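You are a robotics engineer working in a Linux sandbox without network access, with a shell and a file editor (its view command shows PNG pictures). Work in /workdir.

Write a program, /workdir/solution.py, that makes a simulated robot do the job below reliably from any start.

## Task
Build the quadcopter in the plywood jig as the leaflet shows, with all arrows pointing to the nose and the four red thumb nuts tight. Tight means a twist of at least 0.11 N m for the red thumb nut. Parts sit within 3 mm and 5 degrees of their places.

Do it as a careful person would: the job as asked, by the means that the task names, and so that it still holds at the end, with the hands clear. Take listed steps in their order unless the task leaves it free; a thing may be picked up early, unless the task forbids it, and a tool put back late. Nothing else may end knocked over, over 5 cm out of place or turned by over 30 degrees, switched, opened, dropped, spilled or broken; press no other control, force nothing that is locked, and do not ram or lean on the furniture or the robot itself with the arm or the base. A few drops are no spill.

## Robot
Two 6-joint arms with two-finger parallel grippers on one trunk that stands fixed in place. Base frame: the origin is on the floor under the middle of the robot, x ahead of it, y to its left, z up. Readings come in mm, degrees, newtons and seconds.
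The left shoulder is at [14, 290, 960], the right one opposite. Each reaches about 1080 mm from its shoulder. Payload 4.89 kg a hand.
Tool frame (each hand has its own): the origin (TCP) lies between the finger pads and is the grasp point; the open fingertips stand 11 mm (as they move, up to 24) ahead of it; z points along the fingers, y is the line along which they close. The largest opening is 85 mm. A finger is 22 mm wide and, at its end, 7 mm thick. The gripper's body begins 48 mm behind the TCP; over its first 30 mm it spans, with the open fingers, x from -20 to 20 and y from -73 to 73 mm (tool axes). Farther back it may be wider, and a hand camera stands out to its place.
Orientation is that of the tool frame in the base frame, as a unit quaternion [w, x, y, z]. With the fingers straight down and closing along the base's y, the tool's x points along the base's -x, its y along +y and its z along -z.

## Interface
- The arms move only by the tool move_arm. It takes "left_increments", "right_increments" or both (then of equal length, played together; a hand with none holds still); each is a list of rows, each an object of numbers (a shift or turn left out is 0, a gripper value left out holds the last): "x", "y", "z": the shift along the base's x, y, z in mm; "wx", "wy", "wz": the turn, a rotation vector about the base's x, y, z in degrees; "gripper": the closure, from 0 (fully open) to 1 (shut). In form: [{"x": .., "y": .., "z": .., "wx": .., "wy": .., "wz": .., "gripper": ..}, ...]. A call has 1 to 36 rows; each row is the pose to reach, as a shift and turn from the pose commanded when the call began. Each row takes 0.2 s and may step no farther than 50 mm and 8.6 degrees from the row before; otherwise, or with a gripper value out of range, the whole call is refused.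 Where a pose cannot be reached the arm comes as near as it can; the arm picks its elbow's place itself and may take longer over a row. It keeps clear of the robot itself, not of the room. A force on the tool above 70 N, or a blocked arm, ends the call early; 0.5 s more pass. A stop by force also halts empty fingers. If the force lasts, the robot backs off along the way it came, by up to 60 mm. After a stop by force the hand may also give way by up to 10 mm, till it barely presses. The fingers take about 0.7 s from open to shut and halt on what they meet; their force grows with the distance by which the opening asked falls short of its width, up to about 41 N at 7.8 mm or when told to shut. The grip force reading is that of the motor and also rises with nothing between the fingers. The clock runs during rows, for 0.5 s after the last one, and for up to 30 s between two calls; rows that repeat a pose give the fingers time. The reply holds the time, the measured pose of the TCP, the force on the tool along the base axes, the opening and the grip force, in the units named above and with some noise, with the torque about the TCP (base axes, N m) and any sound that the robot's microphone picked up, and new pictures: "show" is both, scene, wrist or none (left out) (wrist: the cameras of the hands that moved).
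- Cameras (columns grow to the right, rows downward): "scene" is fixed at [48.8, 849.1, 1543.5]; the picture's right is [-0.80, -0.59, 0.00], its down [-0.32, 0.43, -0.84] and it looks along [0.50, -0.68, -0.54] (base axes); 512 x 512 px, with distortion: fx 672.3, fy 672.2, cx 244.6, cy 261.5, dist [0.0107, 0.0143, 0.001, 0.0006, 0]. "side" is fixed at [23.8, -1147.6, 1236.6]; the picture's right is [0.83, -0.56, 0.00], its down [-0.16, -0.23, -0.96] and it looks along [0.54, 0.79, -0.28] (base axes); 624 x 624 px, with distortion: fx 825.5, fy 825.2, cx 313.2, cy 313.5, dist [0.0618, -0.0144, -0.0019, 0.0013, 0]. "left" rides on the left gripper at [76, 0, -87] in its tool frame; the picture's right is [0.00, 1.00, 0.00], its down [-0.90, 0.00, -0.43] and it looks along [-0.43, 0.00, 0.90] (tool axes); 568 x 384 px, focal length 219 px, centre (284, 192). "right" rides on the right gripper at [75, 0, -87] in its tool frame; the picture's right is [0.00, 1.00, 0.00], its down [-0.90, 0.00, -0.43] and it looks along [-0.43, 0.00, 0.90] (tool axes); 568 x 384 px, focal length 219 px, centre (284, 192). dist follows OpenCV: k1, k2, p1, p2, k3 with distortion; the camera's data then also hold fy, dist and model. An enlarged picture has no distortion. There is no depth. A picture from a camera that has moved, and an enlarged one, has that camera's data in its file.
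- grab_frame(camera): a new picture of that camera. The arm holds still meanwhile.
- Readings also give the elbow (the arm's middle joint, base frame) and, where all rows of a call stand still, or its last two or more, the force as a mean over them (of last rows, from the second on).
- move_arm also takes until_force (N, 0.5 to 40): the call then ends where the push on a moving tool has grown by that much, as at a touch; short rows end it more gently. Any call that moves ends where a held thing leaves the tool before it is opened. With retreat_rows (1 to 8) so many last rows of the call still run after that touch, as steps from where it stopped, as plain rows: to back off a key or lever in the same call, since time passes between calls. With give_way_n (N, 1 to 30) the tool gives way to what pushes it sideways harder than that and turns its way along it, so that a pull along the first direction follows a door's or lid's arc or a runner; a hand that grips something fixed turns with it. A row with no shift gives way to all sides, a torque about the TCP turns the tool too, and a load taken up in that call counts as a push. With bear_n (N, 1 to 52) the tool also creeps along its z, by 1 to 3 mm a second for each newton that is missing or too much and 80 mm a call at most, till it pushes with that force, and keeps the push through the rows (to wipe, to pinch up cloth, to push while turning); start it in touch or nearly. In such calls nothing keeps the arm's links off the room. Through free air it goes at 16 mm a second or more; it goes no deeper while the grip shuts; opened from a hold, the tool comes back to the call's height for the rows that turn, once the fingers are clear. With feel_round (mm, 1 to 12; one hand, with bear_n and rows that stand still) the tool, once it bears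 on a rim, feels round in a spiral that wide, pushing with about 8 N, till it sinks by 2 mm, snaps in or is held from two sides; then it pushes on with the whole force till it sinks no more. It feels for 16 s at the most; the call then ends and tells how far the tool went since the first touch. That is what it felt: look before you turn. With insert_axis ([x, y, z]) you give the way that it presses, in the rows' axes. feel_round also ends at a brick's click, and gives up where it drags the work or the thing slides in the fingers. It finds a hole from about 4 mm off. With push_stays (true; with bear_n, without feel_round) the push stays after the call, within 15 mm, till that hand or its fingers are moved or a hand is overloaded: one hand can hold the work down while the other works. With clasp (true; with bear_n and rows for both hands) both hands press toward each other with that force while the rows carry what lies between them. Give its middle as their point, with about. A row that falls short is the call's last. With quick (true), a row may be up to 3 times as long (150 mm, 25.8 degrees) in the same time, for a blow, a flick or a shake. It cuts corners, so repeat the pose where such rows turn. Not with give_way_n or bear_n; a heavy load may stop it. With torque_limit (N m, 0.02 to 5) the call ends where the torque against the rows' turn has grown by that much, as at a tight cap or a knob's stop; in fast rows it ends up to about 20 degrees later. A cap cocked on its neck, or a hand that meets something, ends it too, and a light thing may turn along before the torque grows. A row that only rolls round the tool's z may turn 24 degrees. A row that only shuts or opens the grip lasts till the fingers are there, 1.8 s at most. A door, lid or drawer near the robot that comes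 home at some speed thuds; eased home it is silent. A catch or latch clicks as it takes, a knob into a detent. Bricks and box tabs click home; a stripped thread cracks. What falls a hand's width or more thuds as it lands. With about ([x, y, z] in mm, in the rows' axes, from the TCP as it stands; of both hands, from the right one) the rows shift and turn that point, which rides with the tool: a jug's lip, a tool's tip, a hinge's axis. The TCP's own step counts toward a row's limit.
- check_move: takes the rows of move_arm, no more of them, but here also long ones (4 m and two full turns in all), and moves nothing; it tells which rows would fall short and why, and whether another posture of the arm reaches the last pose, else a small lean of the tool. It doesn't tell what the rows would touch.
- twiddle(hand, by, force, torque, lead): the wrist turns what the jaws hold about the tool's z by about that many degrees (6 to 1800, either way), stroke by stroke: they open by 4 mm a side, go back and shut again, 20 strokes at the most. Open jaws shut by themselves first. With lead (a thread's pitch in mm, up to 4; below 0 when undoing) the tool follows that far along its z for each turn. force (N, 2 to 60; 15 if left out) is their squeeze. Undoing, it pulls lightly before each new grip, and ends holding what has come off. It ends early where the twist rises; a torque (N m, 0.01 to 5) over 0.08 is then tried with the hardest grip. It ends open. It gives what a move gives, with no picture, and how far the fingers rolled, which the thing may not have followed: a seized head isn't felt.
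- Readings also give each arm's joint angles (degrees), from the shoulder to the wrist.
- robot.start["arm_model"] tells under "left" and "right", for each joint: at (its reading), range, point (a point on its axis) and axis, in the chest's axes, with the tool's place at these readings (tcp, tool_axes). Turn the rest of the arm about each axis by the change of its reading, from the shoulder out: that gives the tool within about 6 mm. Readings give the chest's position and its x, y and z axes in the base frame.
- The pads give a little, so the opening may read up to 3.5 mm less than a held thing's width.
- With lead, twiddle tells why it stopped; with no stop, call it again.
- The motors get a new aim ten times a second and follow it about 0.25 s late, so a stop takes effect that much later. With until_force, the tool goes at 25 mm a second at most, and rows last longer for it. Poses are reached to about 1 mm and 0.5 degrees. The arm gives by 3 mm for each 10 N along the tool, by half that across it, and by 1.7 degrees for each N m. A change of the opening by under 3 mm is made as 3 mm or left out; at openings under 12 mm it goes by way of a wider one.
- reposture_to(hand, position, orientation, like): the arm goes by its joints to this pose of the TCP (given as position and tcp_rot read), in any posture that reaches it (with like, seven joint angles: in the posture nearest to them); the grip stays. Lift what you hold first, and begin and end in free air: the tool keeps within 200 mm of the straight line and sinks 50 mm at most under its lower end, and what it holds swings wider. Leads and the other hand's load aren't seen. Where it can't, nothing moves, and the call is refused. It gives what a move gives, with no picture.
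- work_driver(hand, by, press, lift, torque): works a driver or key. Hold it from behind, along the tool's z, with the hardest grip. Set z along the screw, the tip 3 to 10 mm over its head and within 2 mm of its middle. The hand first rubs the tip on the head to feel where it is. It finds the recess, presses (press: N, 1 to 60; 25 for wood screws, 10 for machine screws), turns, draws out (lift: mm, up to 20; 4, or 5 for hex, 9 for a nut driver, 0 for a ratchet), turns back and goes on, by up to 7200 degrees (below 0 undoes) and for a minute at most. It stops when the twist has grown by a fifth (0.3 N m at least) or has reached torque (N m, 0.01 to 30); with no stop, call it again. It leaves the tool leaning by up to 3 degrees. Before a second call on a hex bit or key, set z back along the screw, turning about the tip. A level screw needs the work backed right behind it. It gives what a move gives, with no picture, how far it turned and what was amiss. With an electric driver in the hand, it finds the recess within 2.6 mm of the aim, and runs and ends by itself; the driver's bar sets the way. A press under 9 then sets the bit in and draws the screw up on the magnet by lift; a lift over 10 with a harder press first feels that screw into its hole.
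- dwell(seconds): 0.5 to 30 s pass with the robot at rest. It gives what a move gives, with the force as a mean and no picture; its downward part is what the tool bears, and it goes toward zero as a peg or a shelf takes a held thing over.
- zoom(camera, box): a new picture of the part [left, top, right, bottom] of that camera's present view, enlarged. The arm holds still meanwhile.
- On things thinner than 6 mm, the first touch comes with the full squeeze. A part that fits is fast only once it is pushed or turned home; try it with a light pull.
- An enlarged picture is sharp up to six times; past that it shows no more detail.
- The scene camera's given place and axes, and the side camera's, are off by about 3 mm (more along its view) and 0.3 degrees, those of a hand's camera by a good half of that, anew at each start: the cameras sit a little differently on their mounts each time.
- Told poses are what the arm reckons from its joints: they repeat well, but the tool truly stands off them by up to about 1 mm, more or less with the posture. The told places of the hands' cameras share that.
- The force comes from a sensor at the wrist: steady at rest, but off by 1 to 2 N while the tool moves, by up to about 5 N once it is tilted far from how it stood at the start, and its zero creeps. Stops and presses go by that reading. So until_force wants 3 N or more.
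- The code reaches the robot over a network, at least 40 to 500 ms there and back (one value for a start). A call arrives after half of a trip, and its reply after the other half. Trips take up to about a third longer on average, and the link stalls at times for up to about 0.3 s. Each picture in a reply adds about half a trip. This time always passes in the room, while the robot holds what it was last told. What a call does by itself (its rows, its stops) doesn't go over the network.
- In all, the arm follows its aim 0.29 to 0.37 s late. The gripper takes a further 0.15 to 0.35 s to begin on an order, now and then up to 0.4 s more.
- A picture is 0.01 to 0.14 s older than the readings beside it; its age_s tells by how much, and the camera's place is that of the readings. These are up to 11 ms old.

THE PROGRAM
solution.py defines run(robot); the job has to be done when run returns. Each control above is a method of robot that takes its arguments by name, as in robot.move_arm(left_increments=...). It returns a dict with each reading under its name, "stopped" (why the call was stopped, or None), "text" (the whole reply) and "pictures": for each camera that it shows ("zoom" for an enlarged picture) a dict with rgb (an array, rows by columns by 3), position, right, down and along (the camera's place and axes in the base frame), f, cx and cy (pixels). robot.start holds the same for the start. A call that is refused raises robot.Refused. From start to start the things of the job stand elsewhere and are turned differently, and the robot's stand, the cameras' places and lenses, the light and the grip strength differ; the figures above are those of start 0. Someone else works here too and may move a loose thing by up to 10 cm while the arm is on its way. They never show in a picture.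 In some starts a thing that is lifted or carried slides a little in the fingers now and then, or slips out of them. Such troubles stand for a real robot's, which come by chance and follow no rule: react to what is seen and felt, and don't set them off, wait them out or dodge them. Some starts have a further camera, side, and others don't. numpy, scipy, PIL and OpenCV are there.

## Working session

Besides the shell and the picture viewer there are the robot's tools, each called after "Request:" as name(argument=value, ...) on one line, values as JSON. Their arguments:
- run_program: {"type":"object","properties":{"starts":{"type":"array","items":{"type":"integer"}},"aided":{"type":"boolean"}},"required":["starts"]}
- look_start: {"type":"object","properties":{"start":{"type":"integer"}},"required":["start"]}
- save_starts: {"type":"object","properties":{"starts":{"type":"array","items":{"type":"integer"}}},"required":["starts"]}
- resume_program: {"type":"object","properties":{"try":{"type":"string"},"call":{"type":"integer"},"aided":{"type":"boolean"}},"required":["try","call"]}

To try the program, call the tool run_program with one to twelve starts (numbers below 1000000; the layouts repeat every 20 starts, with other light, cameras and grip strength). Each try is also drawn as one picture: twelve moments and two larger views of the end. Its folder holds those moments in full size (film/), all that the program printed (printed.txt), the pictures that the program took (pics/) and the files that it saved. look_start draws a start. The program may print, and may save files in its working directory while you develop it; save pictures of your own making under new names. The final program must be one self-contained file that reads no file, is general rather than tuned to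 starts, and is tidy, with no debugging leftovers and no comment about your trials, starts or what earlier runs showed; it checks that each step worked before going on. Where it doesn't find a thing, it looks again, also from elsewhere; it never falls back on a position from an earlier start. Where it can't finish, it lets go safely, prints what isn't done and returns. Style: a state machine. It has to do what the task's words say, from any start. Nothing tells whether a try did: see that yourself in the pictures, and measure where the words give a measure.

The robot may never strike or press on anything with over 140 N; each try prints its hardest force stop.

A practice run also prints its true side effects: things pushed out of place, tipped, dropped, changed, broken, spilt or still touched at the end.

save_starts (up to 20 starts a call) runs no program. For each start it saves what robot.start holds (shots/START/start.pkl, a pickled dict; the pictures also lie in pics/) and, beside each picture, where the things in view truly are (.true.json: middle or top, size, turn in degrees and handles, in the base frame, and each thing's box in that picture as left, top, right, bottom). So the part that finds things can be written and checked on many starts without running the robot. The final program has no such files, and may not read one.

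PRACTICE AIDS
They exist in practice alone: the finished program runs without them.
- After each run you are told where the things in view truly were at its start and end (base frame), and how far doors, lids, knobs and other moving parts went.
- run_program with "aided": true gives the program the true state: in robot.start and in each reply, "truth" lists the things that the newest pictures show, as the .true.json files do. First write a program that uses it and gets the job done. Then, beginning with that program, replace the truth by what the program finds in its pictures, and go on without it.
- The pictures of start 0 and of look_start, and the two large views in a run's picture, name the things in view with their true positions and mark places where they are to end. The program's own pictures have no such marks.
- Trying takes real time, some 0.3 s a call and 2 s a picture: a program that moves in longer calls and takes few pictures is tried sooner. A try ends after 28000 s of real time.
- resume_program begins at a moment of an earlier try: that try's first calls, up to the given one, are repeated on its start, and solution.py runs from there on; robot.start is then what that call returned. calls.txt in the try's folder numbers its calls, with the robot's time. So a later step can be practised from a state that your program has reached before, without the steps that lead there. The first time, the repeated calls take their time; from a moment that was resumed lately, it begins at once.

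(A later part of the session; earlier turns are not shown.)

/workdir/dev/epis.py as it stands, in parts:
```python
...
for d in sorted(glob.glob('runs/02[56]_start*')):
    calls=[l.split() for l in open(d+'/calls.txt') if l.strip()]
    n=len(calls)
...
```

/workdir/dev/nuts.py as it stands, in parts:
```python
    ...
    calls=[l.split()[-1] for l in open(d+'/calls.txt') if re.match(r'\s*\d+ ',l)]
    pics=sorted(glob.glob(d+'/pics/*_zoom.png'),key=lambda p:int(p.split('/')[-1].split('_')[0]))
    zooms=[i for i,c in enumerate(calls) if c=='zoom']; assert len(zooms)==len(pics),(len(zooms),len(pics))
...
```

```bash
cd /workdir && cat > dev/around.py <<'E'
import sys,glob,os,cv2,numpy as np
# usage: around.py out cols RUN:call0-call1 ...
out,cols=sys.argv[1],int(sys.argv[2]); tiles=[]
for a in sys.argv[3:]:
    run,rng=a.split(':'); d=glob.glob(f'runs/02[5-9]_start{run}')[0]; lo,hi=map(int,rng.split('-'))
    calls=[l.split() for l in open(d+'/calls.txt') if l.strip()]
    zs=sorted(glob.glob(d+'/pics/*_zoom.png')); zc=[int(c[0]) for c in calls if c[3]=='zoom']
    for f,c in zip(zs,zc):
        if lo<=c<=hi:
            im=cv2.resize(cv2.imread(f),(370,250),interpolation=cv2.INTER_AREA)
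            cv2.putText(im,f'{run}:{c}',(4,18),0,0.6,(0,0,0),3); cv2.putText(im,f'{run}:{c}',(4,18),0,0.6,(255,255,255),1); tiles.append(im)
    while len(tiles)%cols: tiles.append(np.zeros((250,370,3),np.uint8))
cv2.imwrite(out,np.vstack([np.hstack(tiles[i:i+cols]) for i in range(0,len(tiles),cols)]))
E
python dev/around.py v/a.png 5 119:392-432 && python dev/around.py v/b.png 5 101:390-428 && sed -n 392,432p runs/026_start119/calls.txt | awk '{printf "%s:%s ", $1,$4}'
```

```text
392:twiddle 393:twiddle 394:move_arm 395:move_arm 396:zoom 397:move_arm 398:move_arm 399:zoom 400:move_arm 401:zoom 402:move_arm 403:move_arm 404:move_arm 405:zoom 406:move_arm 407:move_arm 408:zoom 409:zoom 410:move_arm 411:zoom 412:move_arm 413:zoom 414:move_arm 415:zoom 416:move_arm 417:move_arm 418:move_arm 419:move_arm 420:move_arm 421:move_arm 422:move_arm 423:move_arm 424:move_arm 425:move_arm 426:zoom 427:zoom 428:move_arm 429:zoom 430:move_arm 431:zoom 432:move_arm 
```

View /workdir/v/a.png

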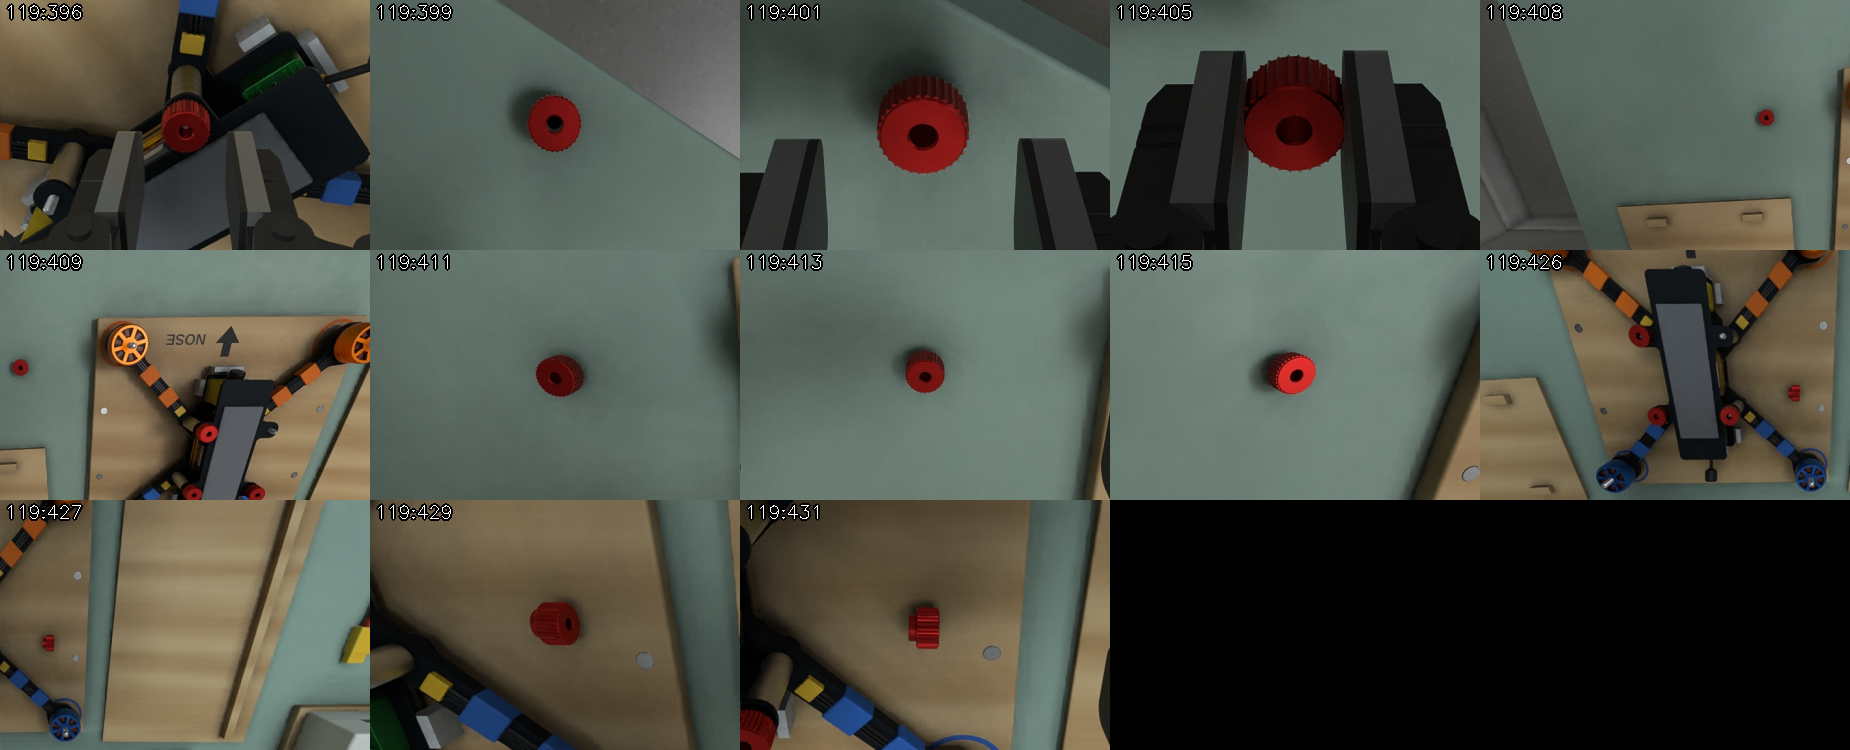

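```bash
cd /workdir && python dev/around.py v/a.png 6 101:84-101 101:398-413 102:180-197 105:181-197 106:49-65 && python dev/around.py v/b.png 6 108:132-150 108:240-255 108:355-370 113:148-163 113:394-409 && python dev/around.py v/c.png 6 116:337-352 117:276-291 117:312-327 118:33-49 118:127-142 118:310-325 118:437-452
```

```text
(no output)
```

View /workdir/v/a.png

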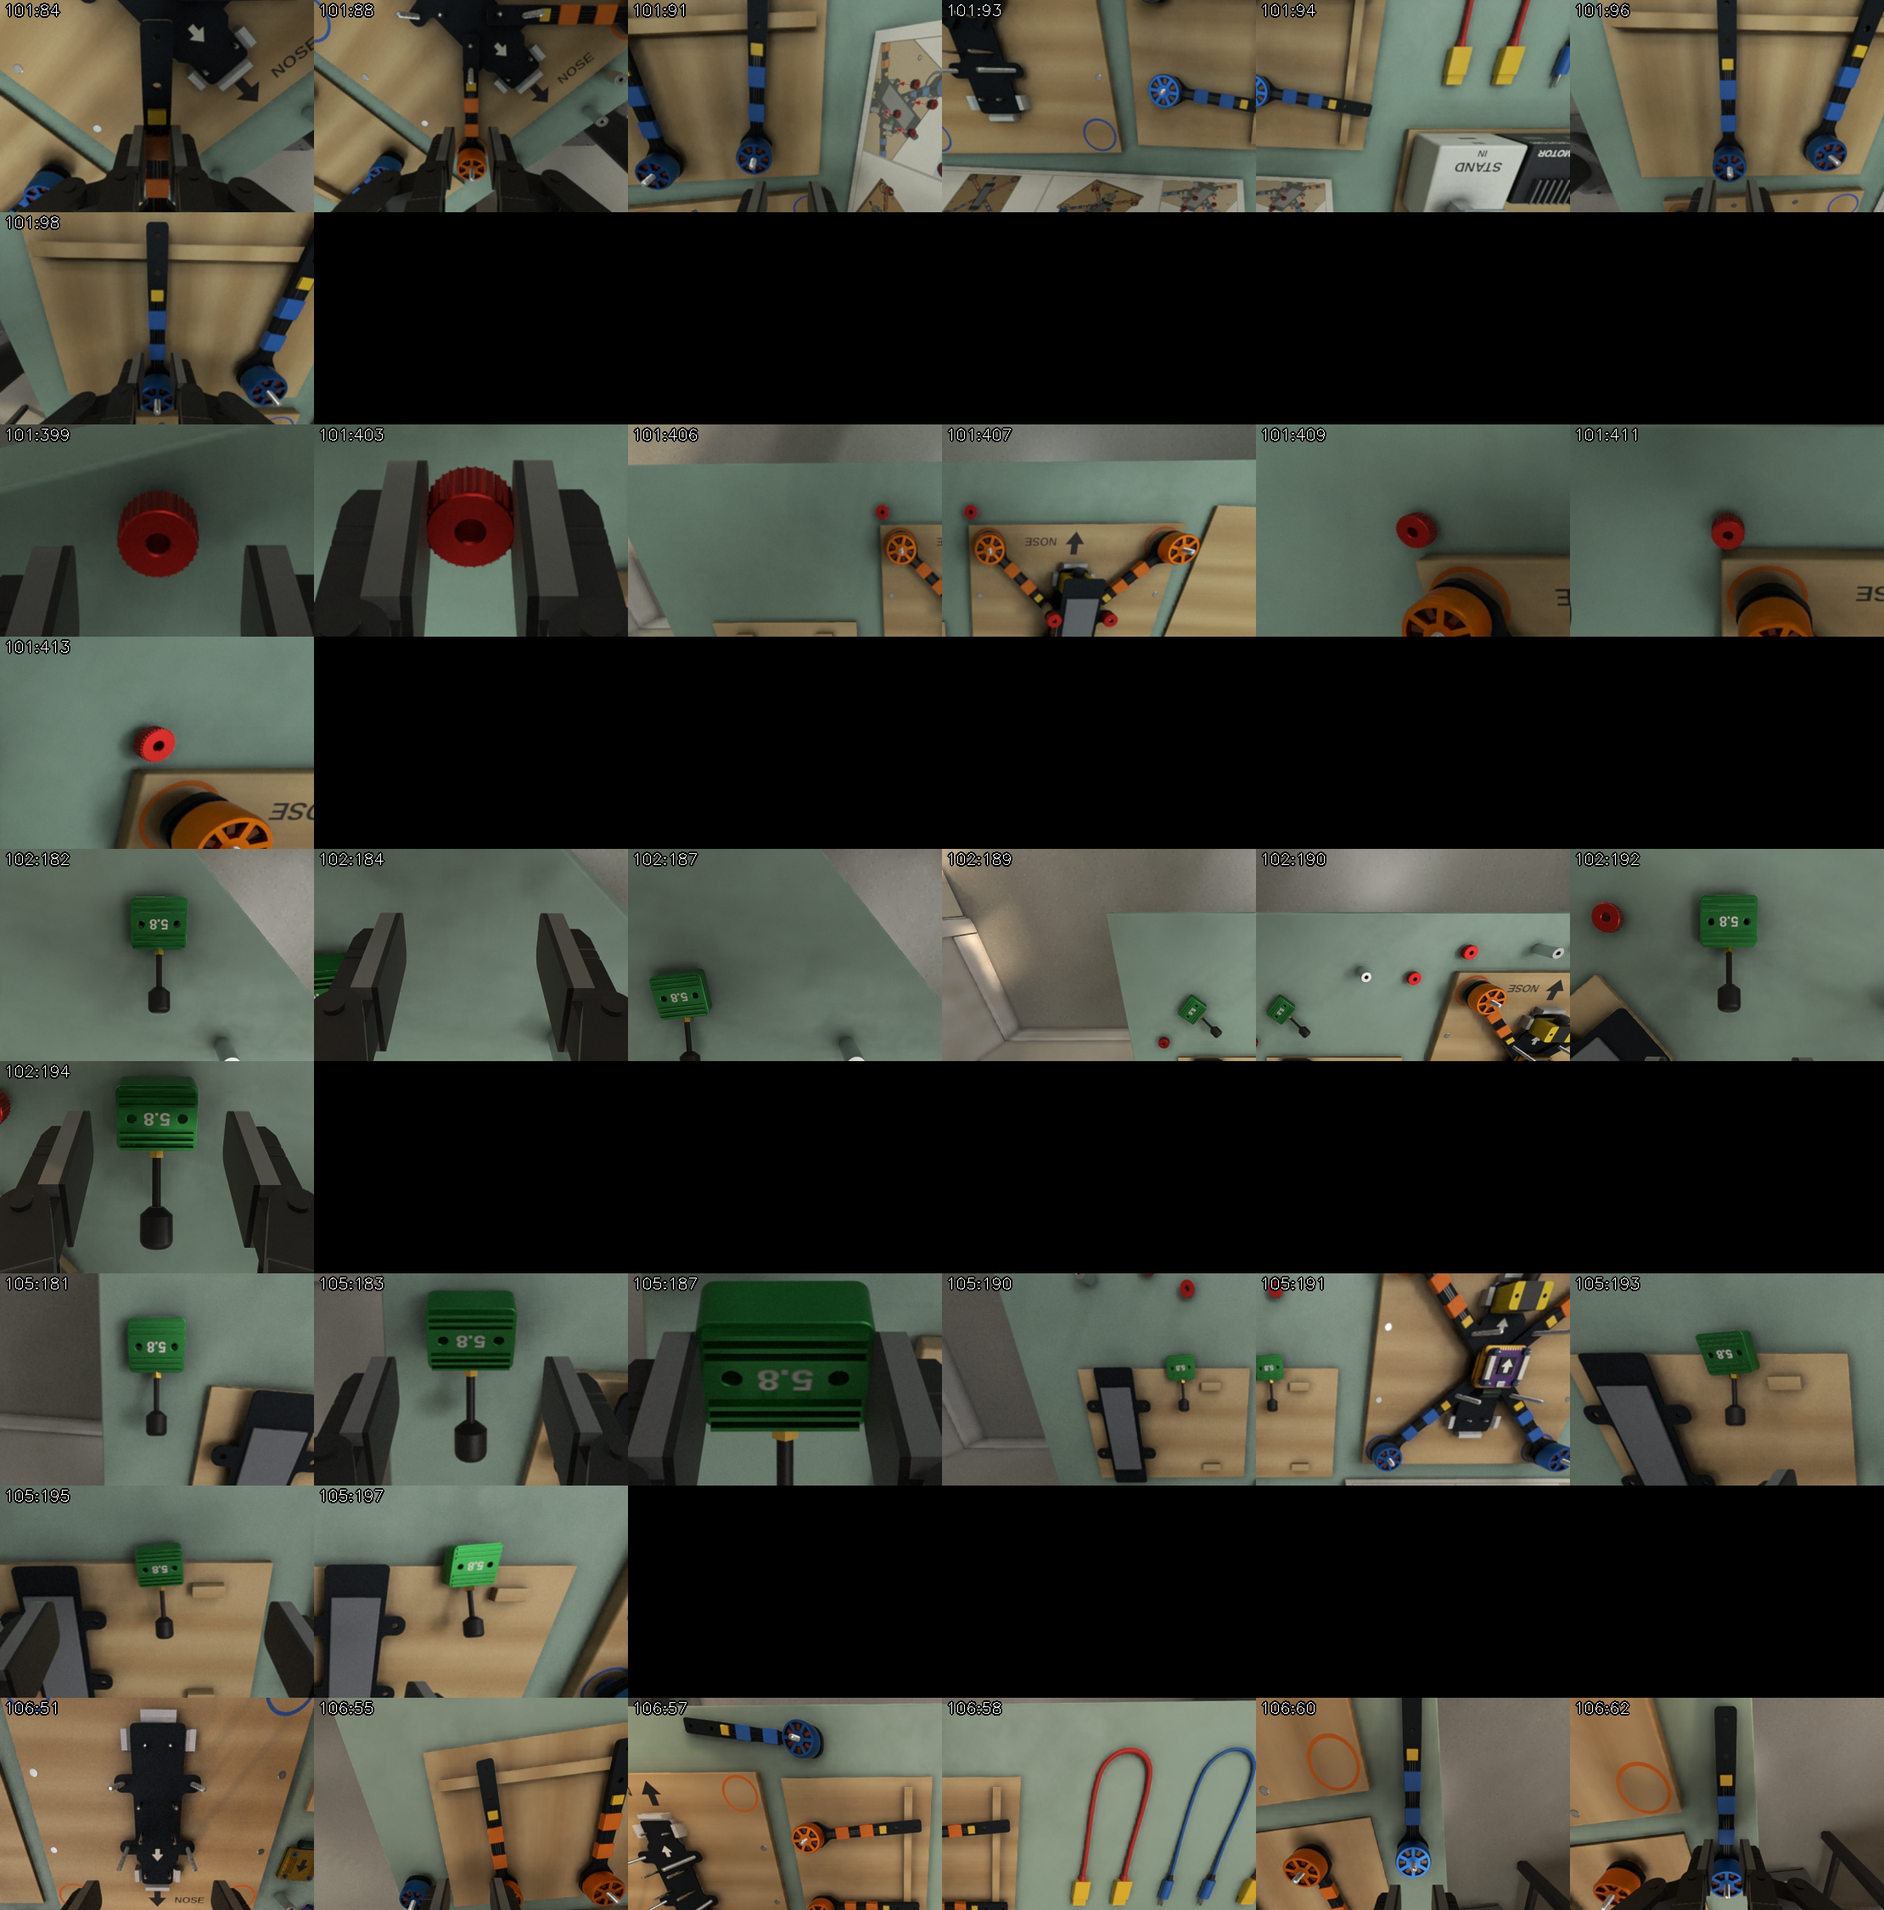

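View /workdir/v/b.png

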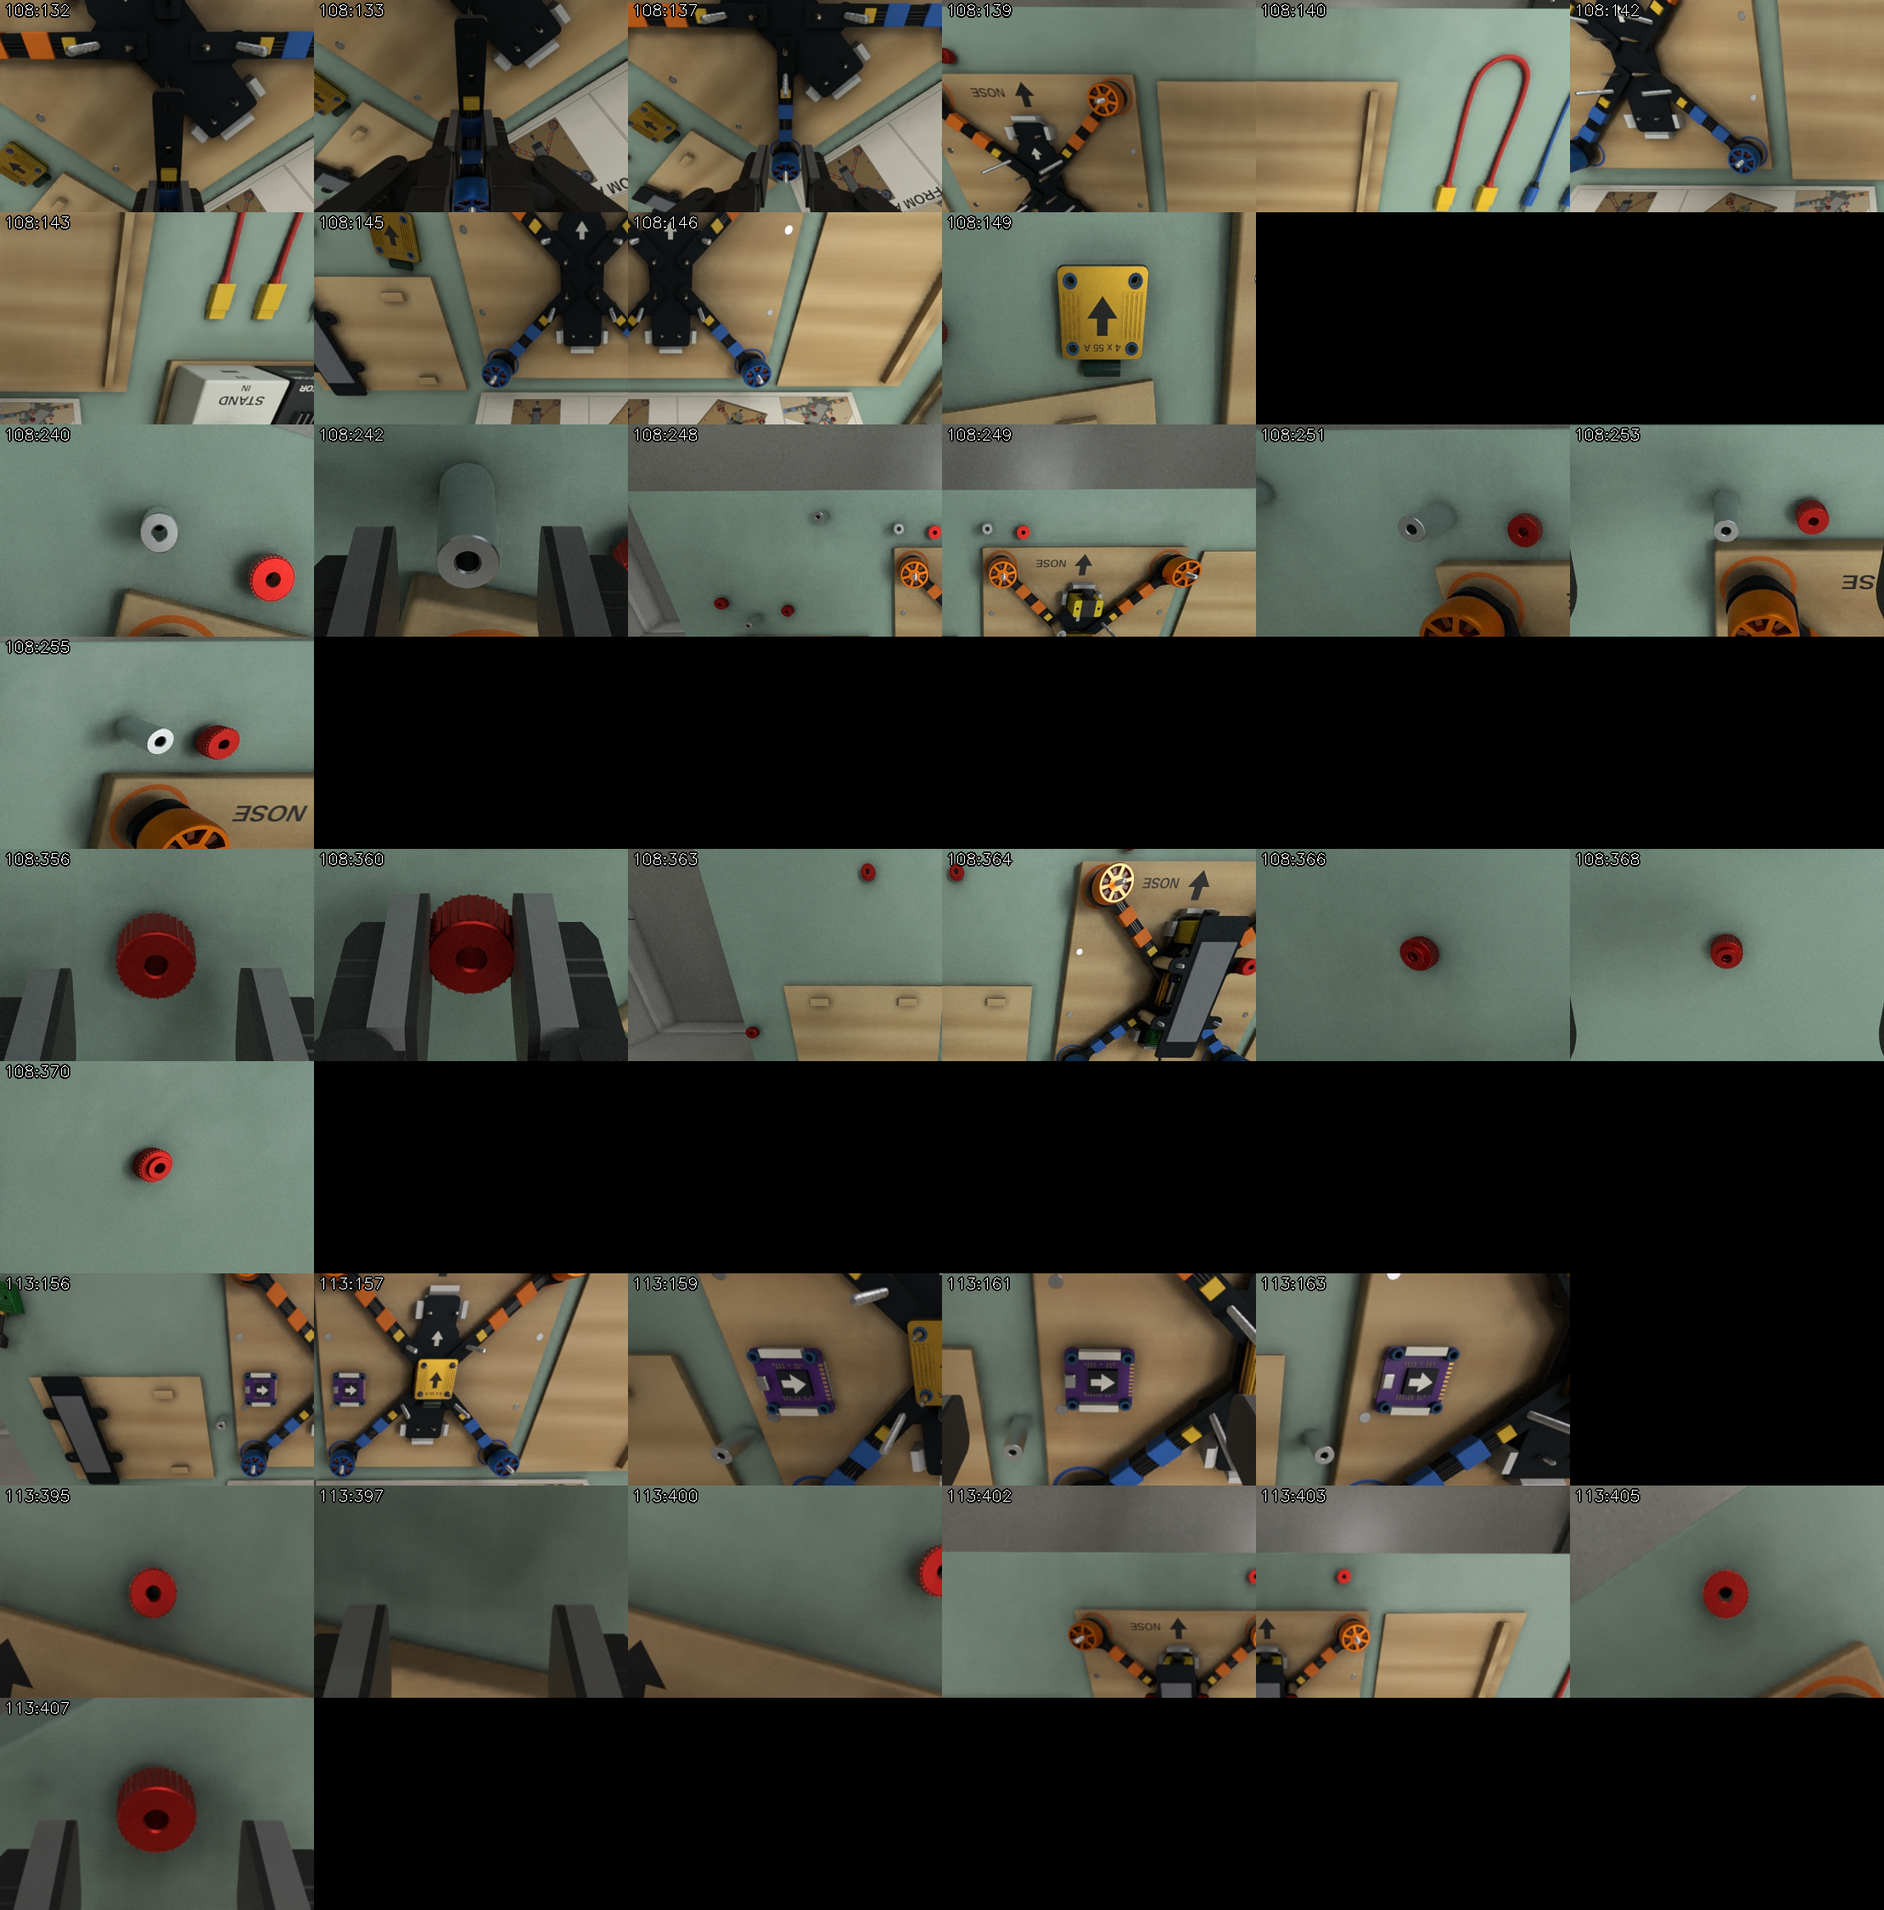

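View /workdir/v/c.png

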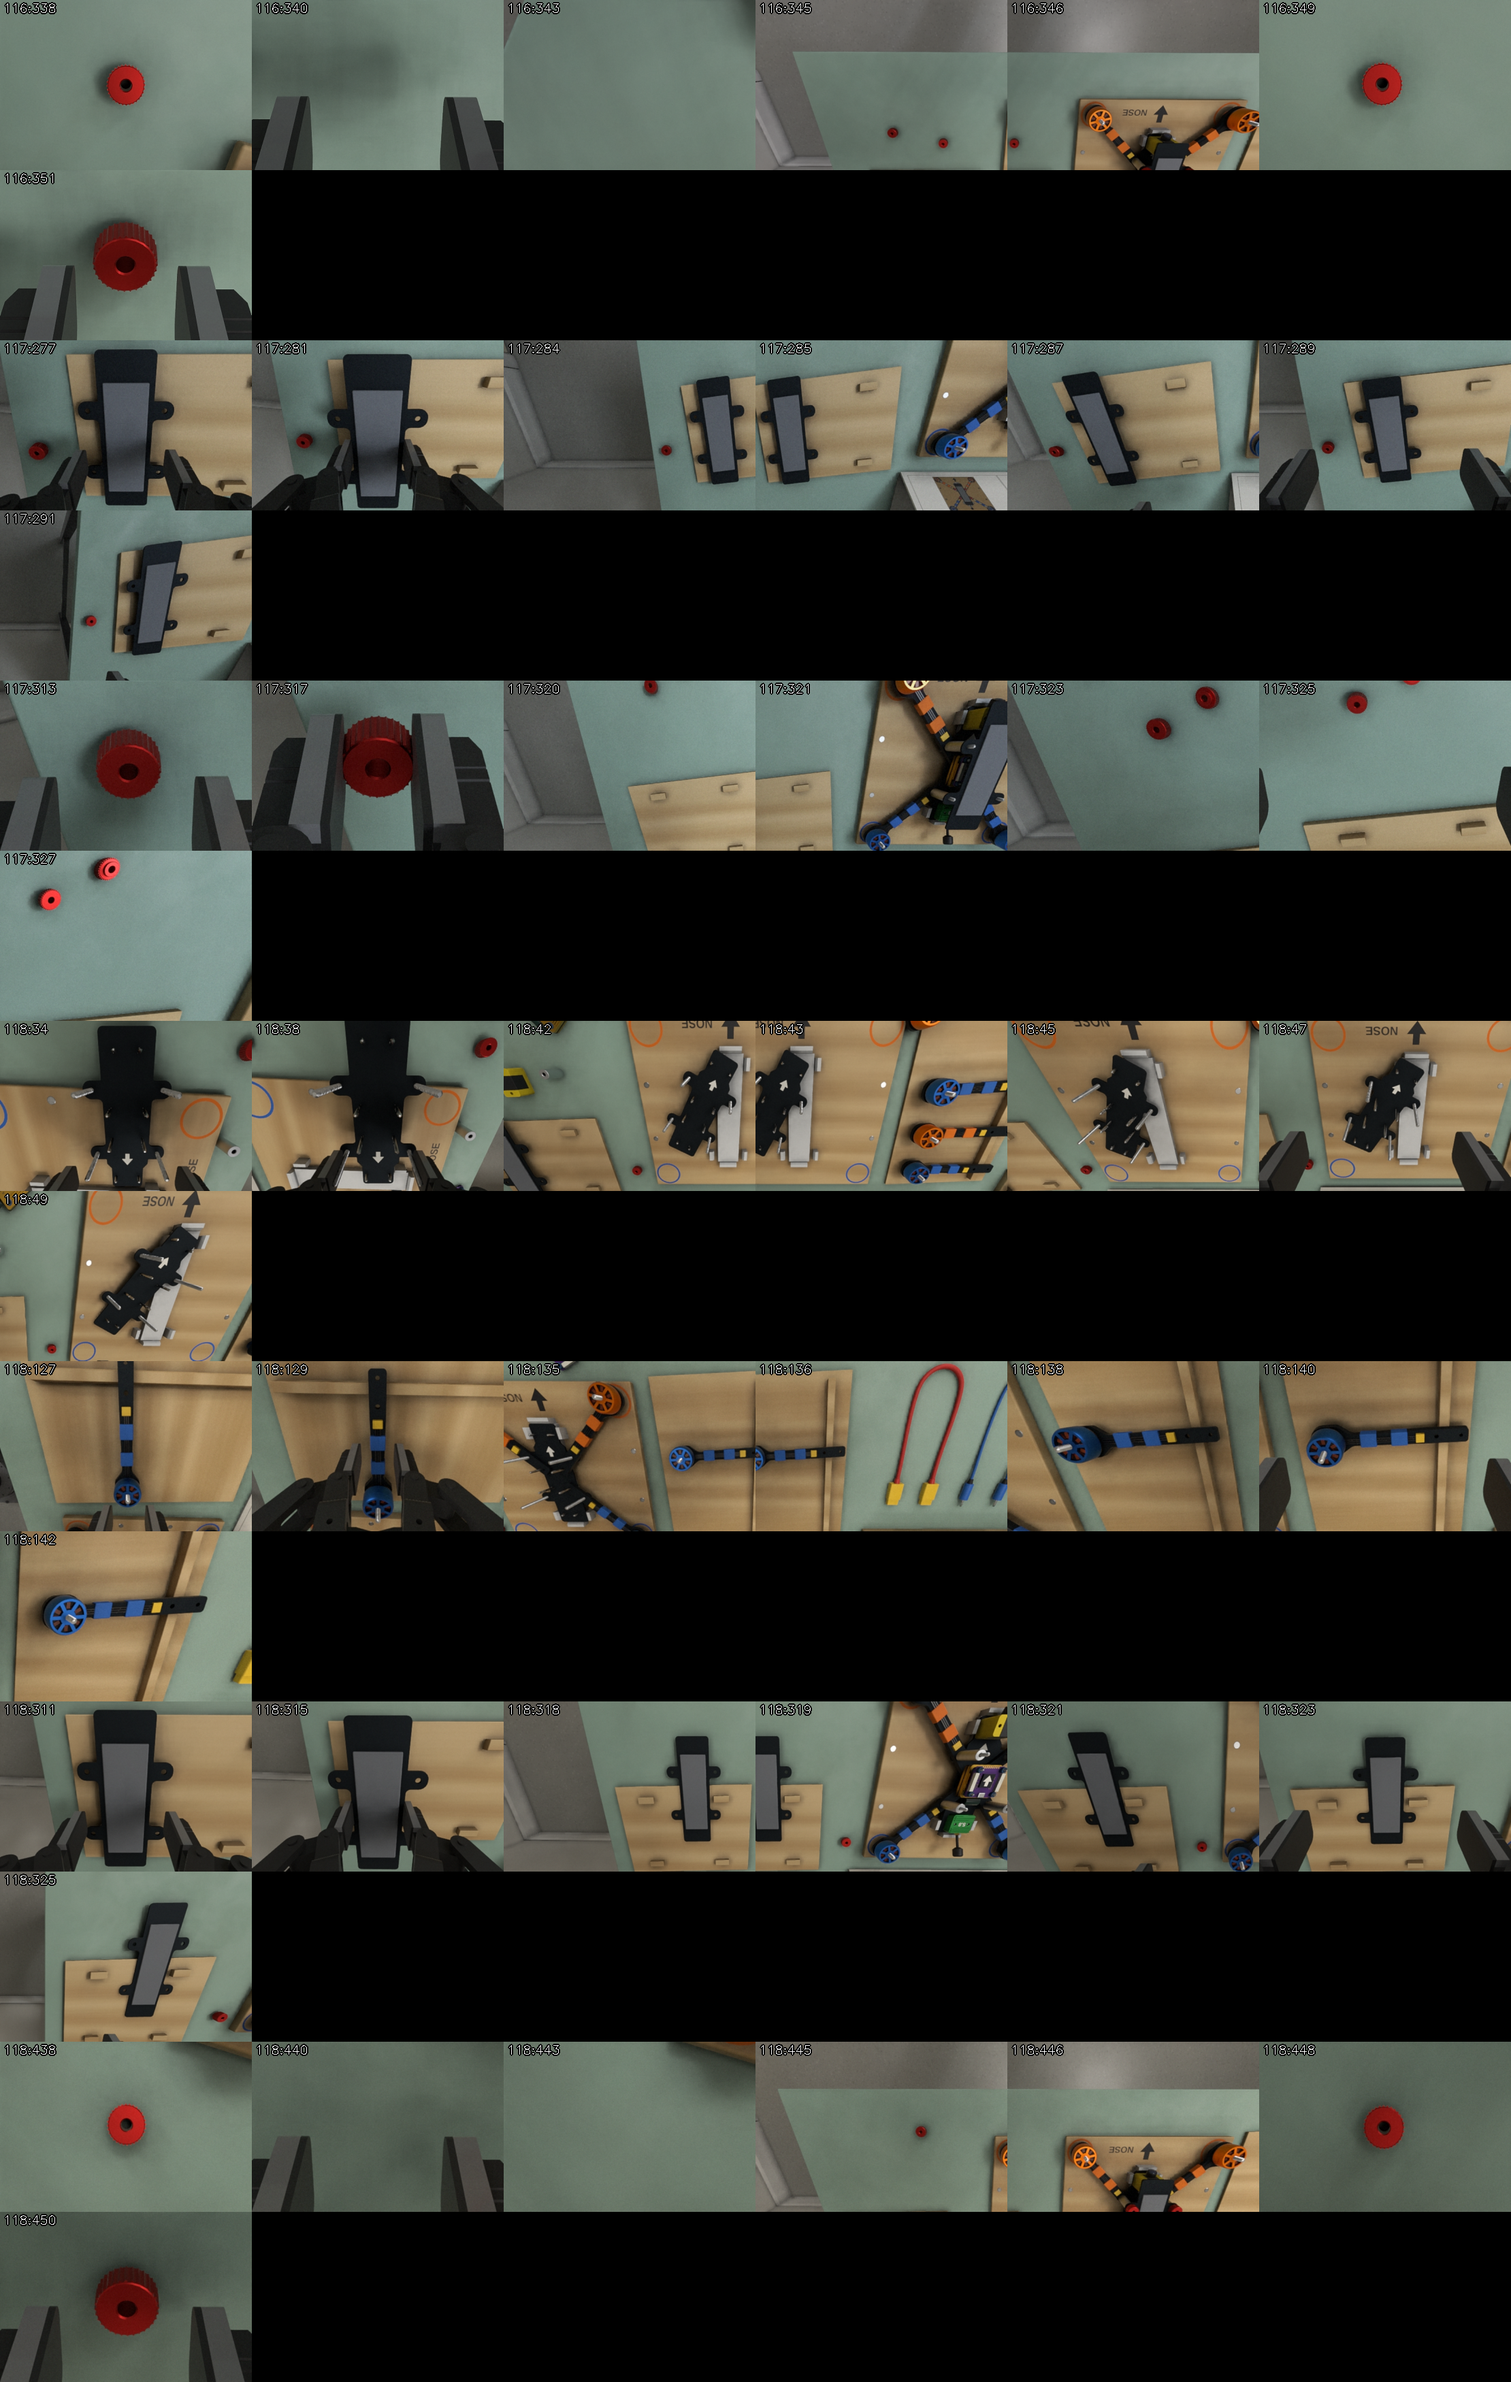

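```bash
cd /workdir && python dev/around.py v/a.png 7 119:410-415 119:428-433 119:445-450 119:463-468 119:480-500 101:408-413 101:427-432 101:444-449 101:462-485 && sed -n 812,985p solution.py
```

```text
ROUND_CLIMB = ((3, 2, 8, 300, 200), (1.2, 3, 6, 200, 400), (0.6, 3, 8, 50, 800), (0.4, 4, 16, 10, 2000),
               (0.3, 5, 30, 2, 2000))


@functools.cache
def skin_of(kind, count):
    lumps = MODELS[kind].lumps
    hulls = [ConvexHull(lump.corners) for lump in lumps]
    faces = [(hull.points[face], plane[:3], lump.colour)
             for hull, lump in zip(hulls, lumps) for face, plane in zip(hull.simplices, hull.equations)]
    triangles, normals, colours = map(np.array, zip(*faces))
    areas = np.cumsum(np.linalg.norm(np.cross(*(triangles[:, 1:] - triangles[:, :1]).swapaxes(0, 1)), axis=1))
    index = np.arange(count) + 0.5
    face = np.searchsorted(areas, index * areas[-1] / count)
    a, b = np.sqrt(index * 0.7548777 % 1), index * 0.5698403 % 1
    points = np.einsum("nk,nkd->nd", np.c_[1 - a, a * (1 - b), a * b], triangles[face])
    normals, shown = normals[face], np.ones((len(DIRECTIONS), count), bool)
    for hull in hulls:
        planes = np.unique(hull.equations.round(6), axis=0)
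        heights = np.c_[points + 0.05 * normals, np.ones(count)] @ planes.T
        for row, slopes in zip(shown, DIRECTIONS @ planes[:, :3].T):
            crossings = -heights / slopes
            row &= crossings[:, slopes < 0].max(1, initial=0) > crossings[:, slopes > 0].min(1)
    heart, outer = lumps[0].corners.mean(0), shown.any(0)
    return Skin(heart, points[outer] - heart, normals[outer], colours[face][outer], shown[:, outer])


def painting(view, layers, margin=0):
    """A picture of (label, points) layers: each one's convex hull, grown by a margin in mm, over those before."""
    image = np.zeros(view.rgb.shape[:2], np.uint8)
    for label, points in layers:
        depths = view.depth(points)
        if depths.min() > 10:
            hull = cv2.convexHull(np.rint(view.project(points)).astype(np.int32))
            cv2.fillConvexPoly(image, hull, label)
            cv2.polylines(image, [hull], True, label, int(2 * margin * view.focal / depths.mean()) + 1)
    return image


class Evidence:
    """What a view says for and against a part's colours, pixel by pixel.

    A colour that the known (pose, lumps) things account for says nothing for the part, and they may hide it.
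    """

    def __init__(self, kind, shades, known):
        self.kind, self.view = kind, shades.view
        self.layer = {name: k for k, name in enumerate(dict.fromkeys(lump.colour for lump in MODELS[kind].lumps))}
        layers = [(2 + self.layer.get(lump.colour, -1), apply(pose, lump.corners))
                  for pose, lumps in known for lump in lumps]
        labels = painting(self.view, sorted(layers, key=lambda layer: layer[1][:, 2].max()), margin=1.5)
        self.pro = np.array([shades.free * shades[name] * (labels != 2 + k) for name, k in self.layer.items()])
        self.con = np.array([shades.free * (1 - shades[name]) * np.float32(np.where(labels, 0.4, 1))
                             for name in self.layer])

    def scale(self, point):
        """Pixels for each mm at a point."""
        return self.view.focal / max(self.view.depth(point), 50)

    def spottiness(self, points, radius):
        """How much more of the part's main colour shows at points than around them."""
        sigma = radius * self.scale(points.mean((0, 1)))
        inner, outer = (cv2.GaussianBlur(self.pro[0], (0, 0), factor * sigma) for factor in (0.5, 1.5))
        pixels = self.view.project(points)
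        return sample(inner - outer, pixels), self.view.contains(pixels)

    def weigh(self, skin, rotations, hearts, blur):
        """For each pose, the sum of the evidence under the part's skin, and the most that it could be."""
        view, (rows, columns), middle = self.view, self.pro.shape[1:], hearts.mean(0)
        sigma = max(blur * self.scale(middle), 0.3)
        maps = np.concatenate([cv2.GaussianBlur(image, (0, 0), sigma) for image in self.pro - self.con])
        offsets = hearts - view.eye
        to_eye = -np.einsum("kd,kde->ke", unit(offsets), rotations)
        axes = view.camera[:3, :3]
        x, y, z = np.float32(axes.T @ rotations @ skin.points.T + (offsets @ axes)[:, :, None]).swapaxes(0, 1)
        z = np.maximum(z, 10)
        u, v = (float(centre) + view.focal * side / z for centre, side in zip(view.centre, (x, y)))
        facing = np.maximum(to_eye @ skin.normals.T, 0)
        areas = facing * (view.depth(middle) / z) ** 2 * skin.shown[np.argmax(to_eye @ DIRECTIONS.T, axis=1)]
        areas *= (u > 0) & (u < columns - 1) & (v > 0) & (v < rows - 1)
        if self.kind == "spacer":  # where it mirrors the ground it has the ground's colour
            areas *= ramp(2 * facing * (rotations[:, 2] @ skin.normals.T) + unit(offsets)[:, 2:], -0.4, 0.1)
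        layers = np.array([rows * self.layer[name] for name in skin.colours], np.float32)
        return (areas * cv2.remap(maps, u, v + layers, cv2.INTER_LINEAR)).sum(1), areas.sum(1)

    def overlap(self, pose):
        """How many pixels of the main colour lie on the part, and how many just beside it."""
        layers = [(1, apply(pose, lump.corners)) for lump in MODELS[self.kind].lumps]
        inside, near, around = (painting(self.view, layers, margin) for margin in (0, 1.5, 6))
        return np.array([(self.pro[0] * inside).sum(), (self.pro[0] * (around - near)).sum()])


def likely_places(kind, evidence, middle, reach, level, allowed, most):
    """Where the part's heart may be, in a square of the bench.  allowed(points) rules places out."""
    radius = np.sort(np.ptp(MODELS[kind].lumps[0].corners, axis=0))[1] / 2
    xs, ys = (middle[k] + np.arange(-reach, reach, 3.0) for k in (0, 1))
    grid = np.stack(np.meshgrid(xs, ys, level + np.arange(7, 75, 6), indexing="ij"), -1)
    values, seen = zip(*(each.spottiness(grid.reshape(len(xs), -1, 3), radius) for each in evidence))
    values = (np.sum(np.multiply(values, seen), 0) / np.maximum(np.sum(seen, 0), 1)).reshape(grid.shape[:3])
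    values *= allowed(grid) * (1 - (grid[..., 2] - level) / 300)
    places = []
    while len(places) < most and values.max() > 0.1:
        places.append(grid[np.unravel_index(np.argmax(values), values.shape)])
        values[np.linalg.norm(grid[..., :2] - places[-1][:2], axis=-1) < 2 * radius + 8] = 0
    return places


def attitude_score(kind, evidence, pose):
    """How well the views show the part at a pose (0 to 1)."""
    skin = skin_of(kind, 2000)
    rotations, hearts = pose[None, :3, :3], apply(pose, [skin.heart])
    total, bound = np.sum([each.weigh(skin, rotations, hearts, 0.3) for each in evidence], axis=0)[:, 0]
    on_it, beside_it = sum(each.overlap(pose) for each in evidence)
    return float(max(total, 0) / max(bound, 1) * on_it / (on_it + 2 * beside_it + 1))


def find_attitude(kind, evidence, heart, level):
    """The Match of a part that lies anyhow with its heart near a place, and nowhere below a level.

    Random attitudes climb by random steps of falling size, and ever fewer of them are kept.
    """
    rotations = Rotation.random(300 if MODELS[kind].round else 6000, random_state=0).as_matrix()
    hearts, rng = np.tile(heart, (len(rotations), 1)), np.random.default_rng(0)
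    for stride, rounds, children, keep, count in ROUND_CLIMB if MODELS[kind].round else CLIMB:
        skin = skin_of(kind, count)
        squares = (skin.points ** 2).mean(0)
        levers = np.sqrt(squares.sum() - squares) + 15 * stride * MODELS[kind].round
        for _ in range(rounds):
            shape = (len(hearts), children, 6)
            steps = stride * rng.normal(size=shape) * rng.choice([0, 0, 0.5, 1, 3], shape)
            steps[:, 0] = 0
            hearts = (hearts[:, None] + steps[..., :3] @ rotations.swapaxes(1, 2)).reshape(-1, 3)
            turns = Rotation.from_rotvec(steps[..., 3:].reshape(-1, 3) / levers).as_matrix()
            rotations = np.repeat(rotations, children, 0) @ turns
            totals, bounds = np.sum([each.weigh(skin, rotations, hearts, 0.7 * stride) for each in evidence], axis=0)
            sunk = np.maximum(level - 1 - hearts[:, 2] - (rotations[:, 2] @ skin.points.T).min(1), 0)
            merits = (totals - 0.03 * sunk * bounds).reshape(shape[:2])
            best = (merits.argmax(1) + children * np.arange(len(merits)))[np.argsort(-merits.max(1))[:keep]]
            rotations, hearts = rotations[best], hearts[best]
    pose = shift(*hearts[0])
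    pose[:3, :3] = rotations[0]
    pose = pose @ shift(*-skin.heart)
    if kind == "spacer" and lean(pose) > 90:
        pose = pose @ END_FOR_END
    if MODELS[kind].round:  # with its y level
        pose = pose @ turn(z=np.degrees(np.arctan2(pose[2, 1], pose[2, 0])))
    return Match(attitude_score(kind, evidence, pose), pose)


def polish(kind, pose, views, bodies):
    """The Fit of the edges of a part that is about upright.  It is taken to be level unless the edges say otherwise."""
    top = MODELS[kind].lumps[0].corners
    pivot = shift(*top.mean(0)[:2], top[:, 2].max())
    edges, start = moved(MODELS[kind].edges, inverse(pivot)), pose @ pivot
    fits = []
    for guess, freedom in ((level_pose(*place(start), heading(start)), 0.1), (start, 5)):
        for variant in (np.eye(4), inverse(pivot) @ turn(z=180) @ pivot)[:1 + (kind in NEARLY_SYMMETRIC)]:
            spread = 2, 2, 2, freedom, freedom, 4
            fit = fit_edges(edges, guess @ variant, views, spread, (3, 2, 1.5, 1, 0.6, 0.4), bodies)
            fits.append((fit.support - 0.012 * freedom, fit._replace(pose=fit.pose @ inverse(pivot))))
    return max(fits, key=lambda pair: pair[0])[1]


# ---------------------------------------------------------------- reach

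ARM_BASE = {"left": np.array([60.0, 420.0, 960.0]), "right": np.array([60.0, -420.0, 960.0])}
WRIST_OFFSET = {"left": -134.0, "right": 134.0}
HAND_LENGTH, WRIST_LINK = 242.0, 100.0
LEAST_STRETCH, EASY_STRETCH, FULL_STRETCH, FULL_ROLL = 200.0, 770.0, 815.5, 168.0
LOWEST_FOREARM = BOARD_LEVEL + 100

# stretch: from the shoulder to the forearm's end.  height: of that end.  roll: the last joint's angle.
Posture = namedtuple("Posture", "stretch height roll")
```

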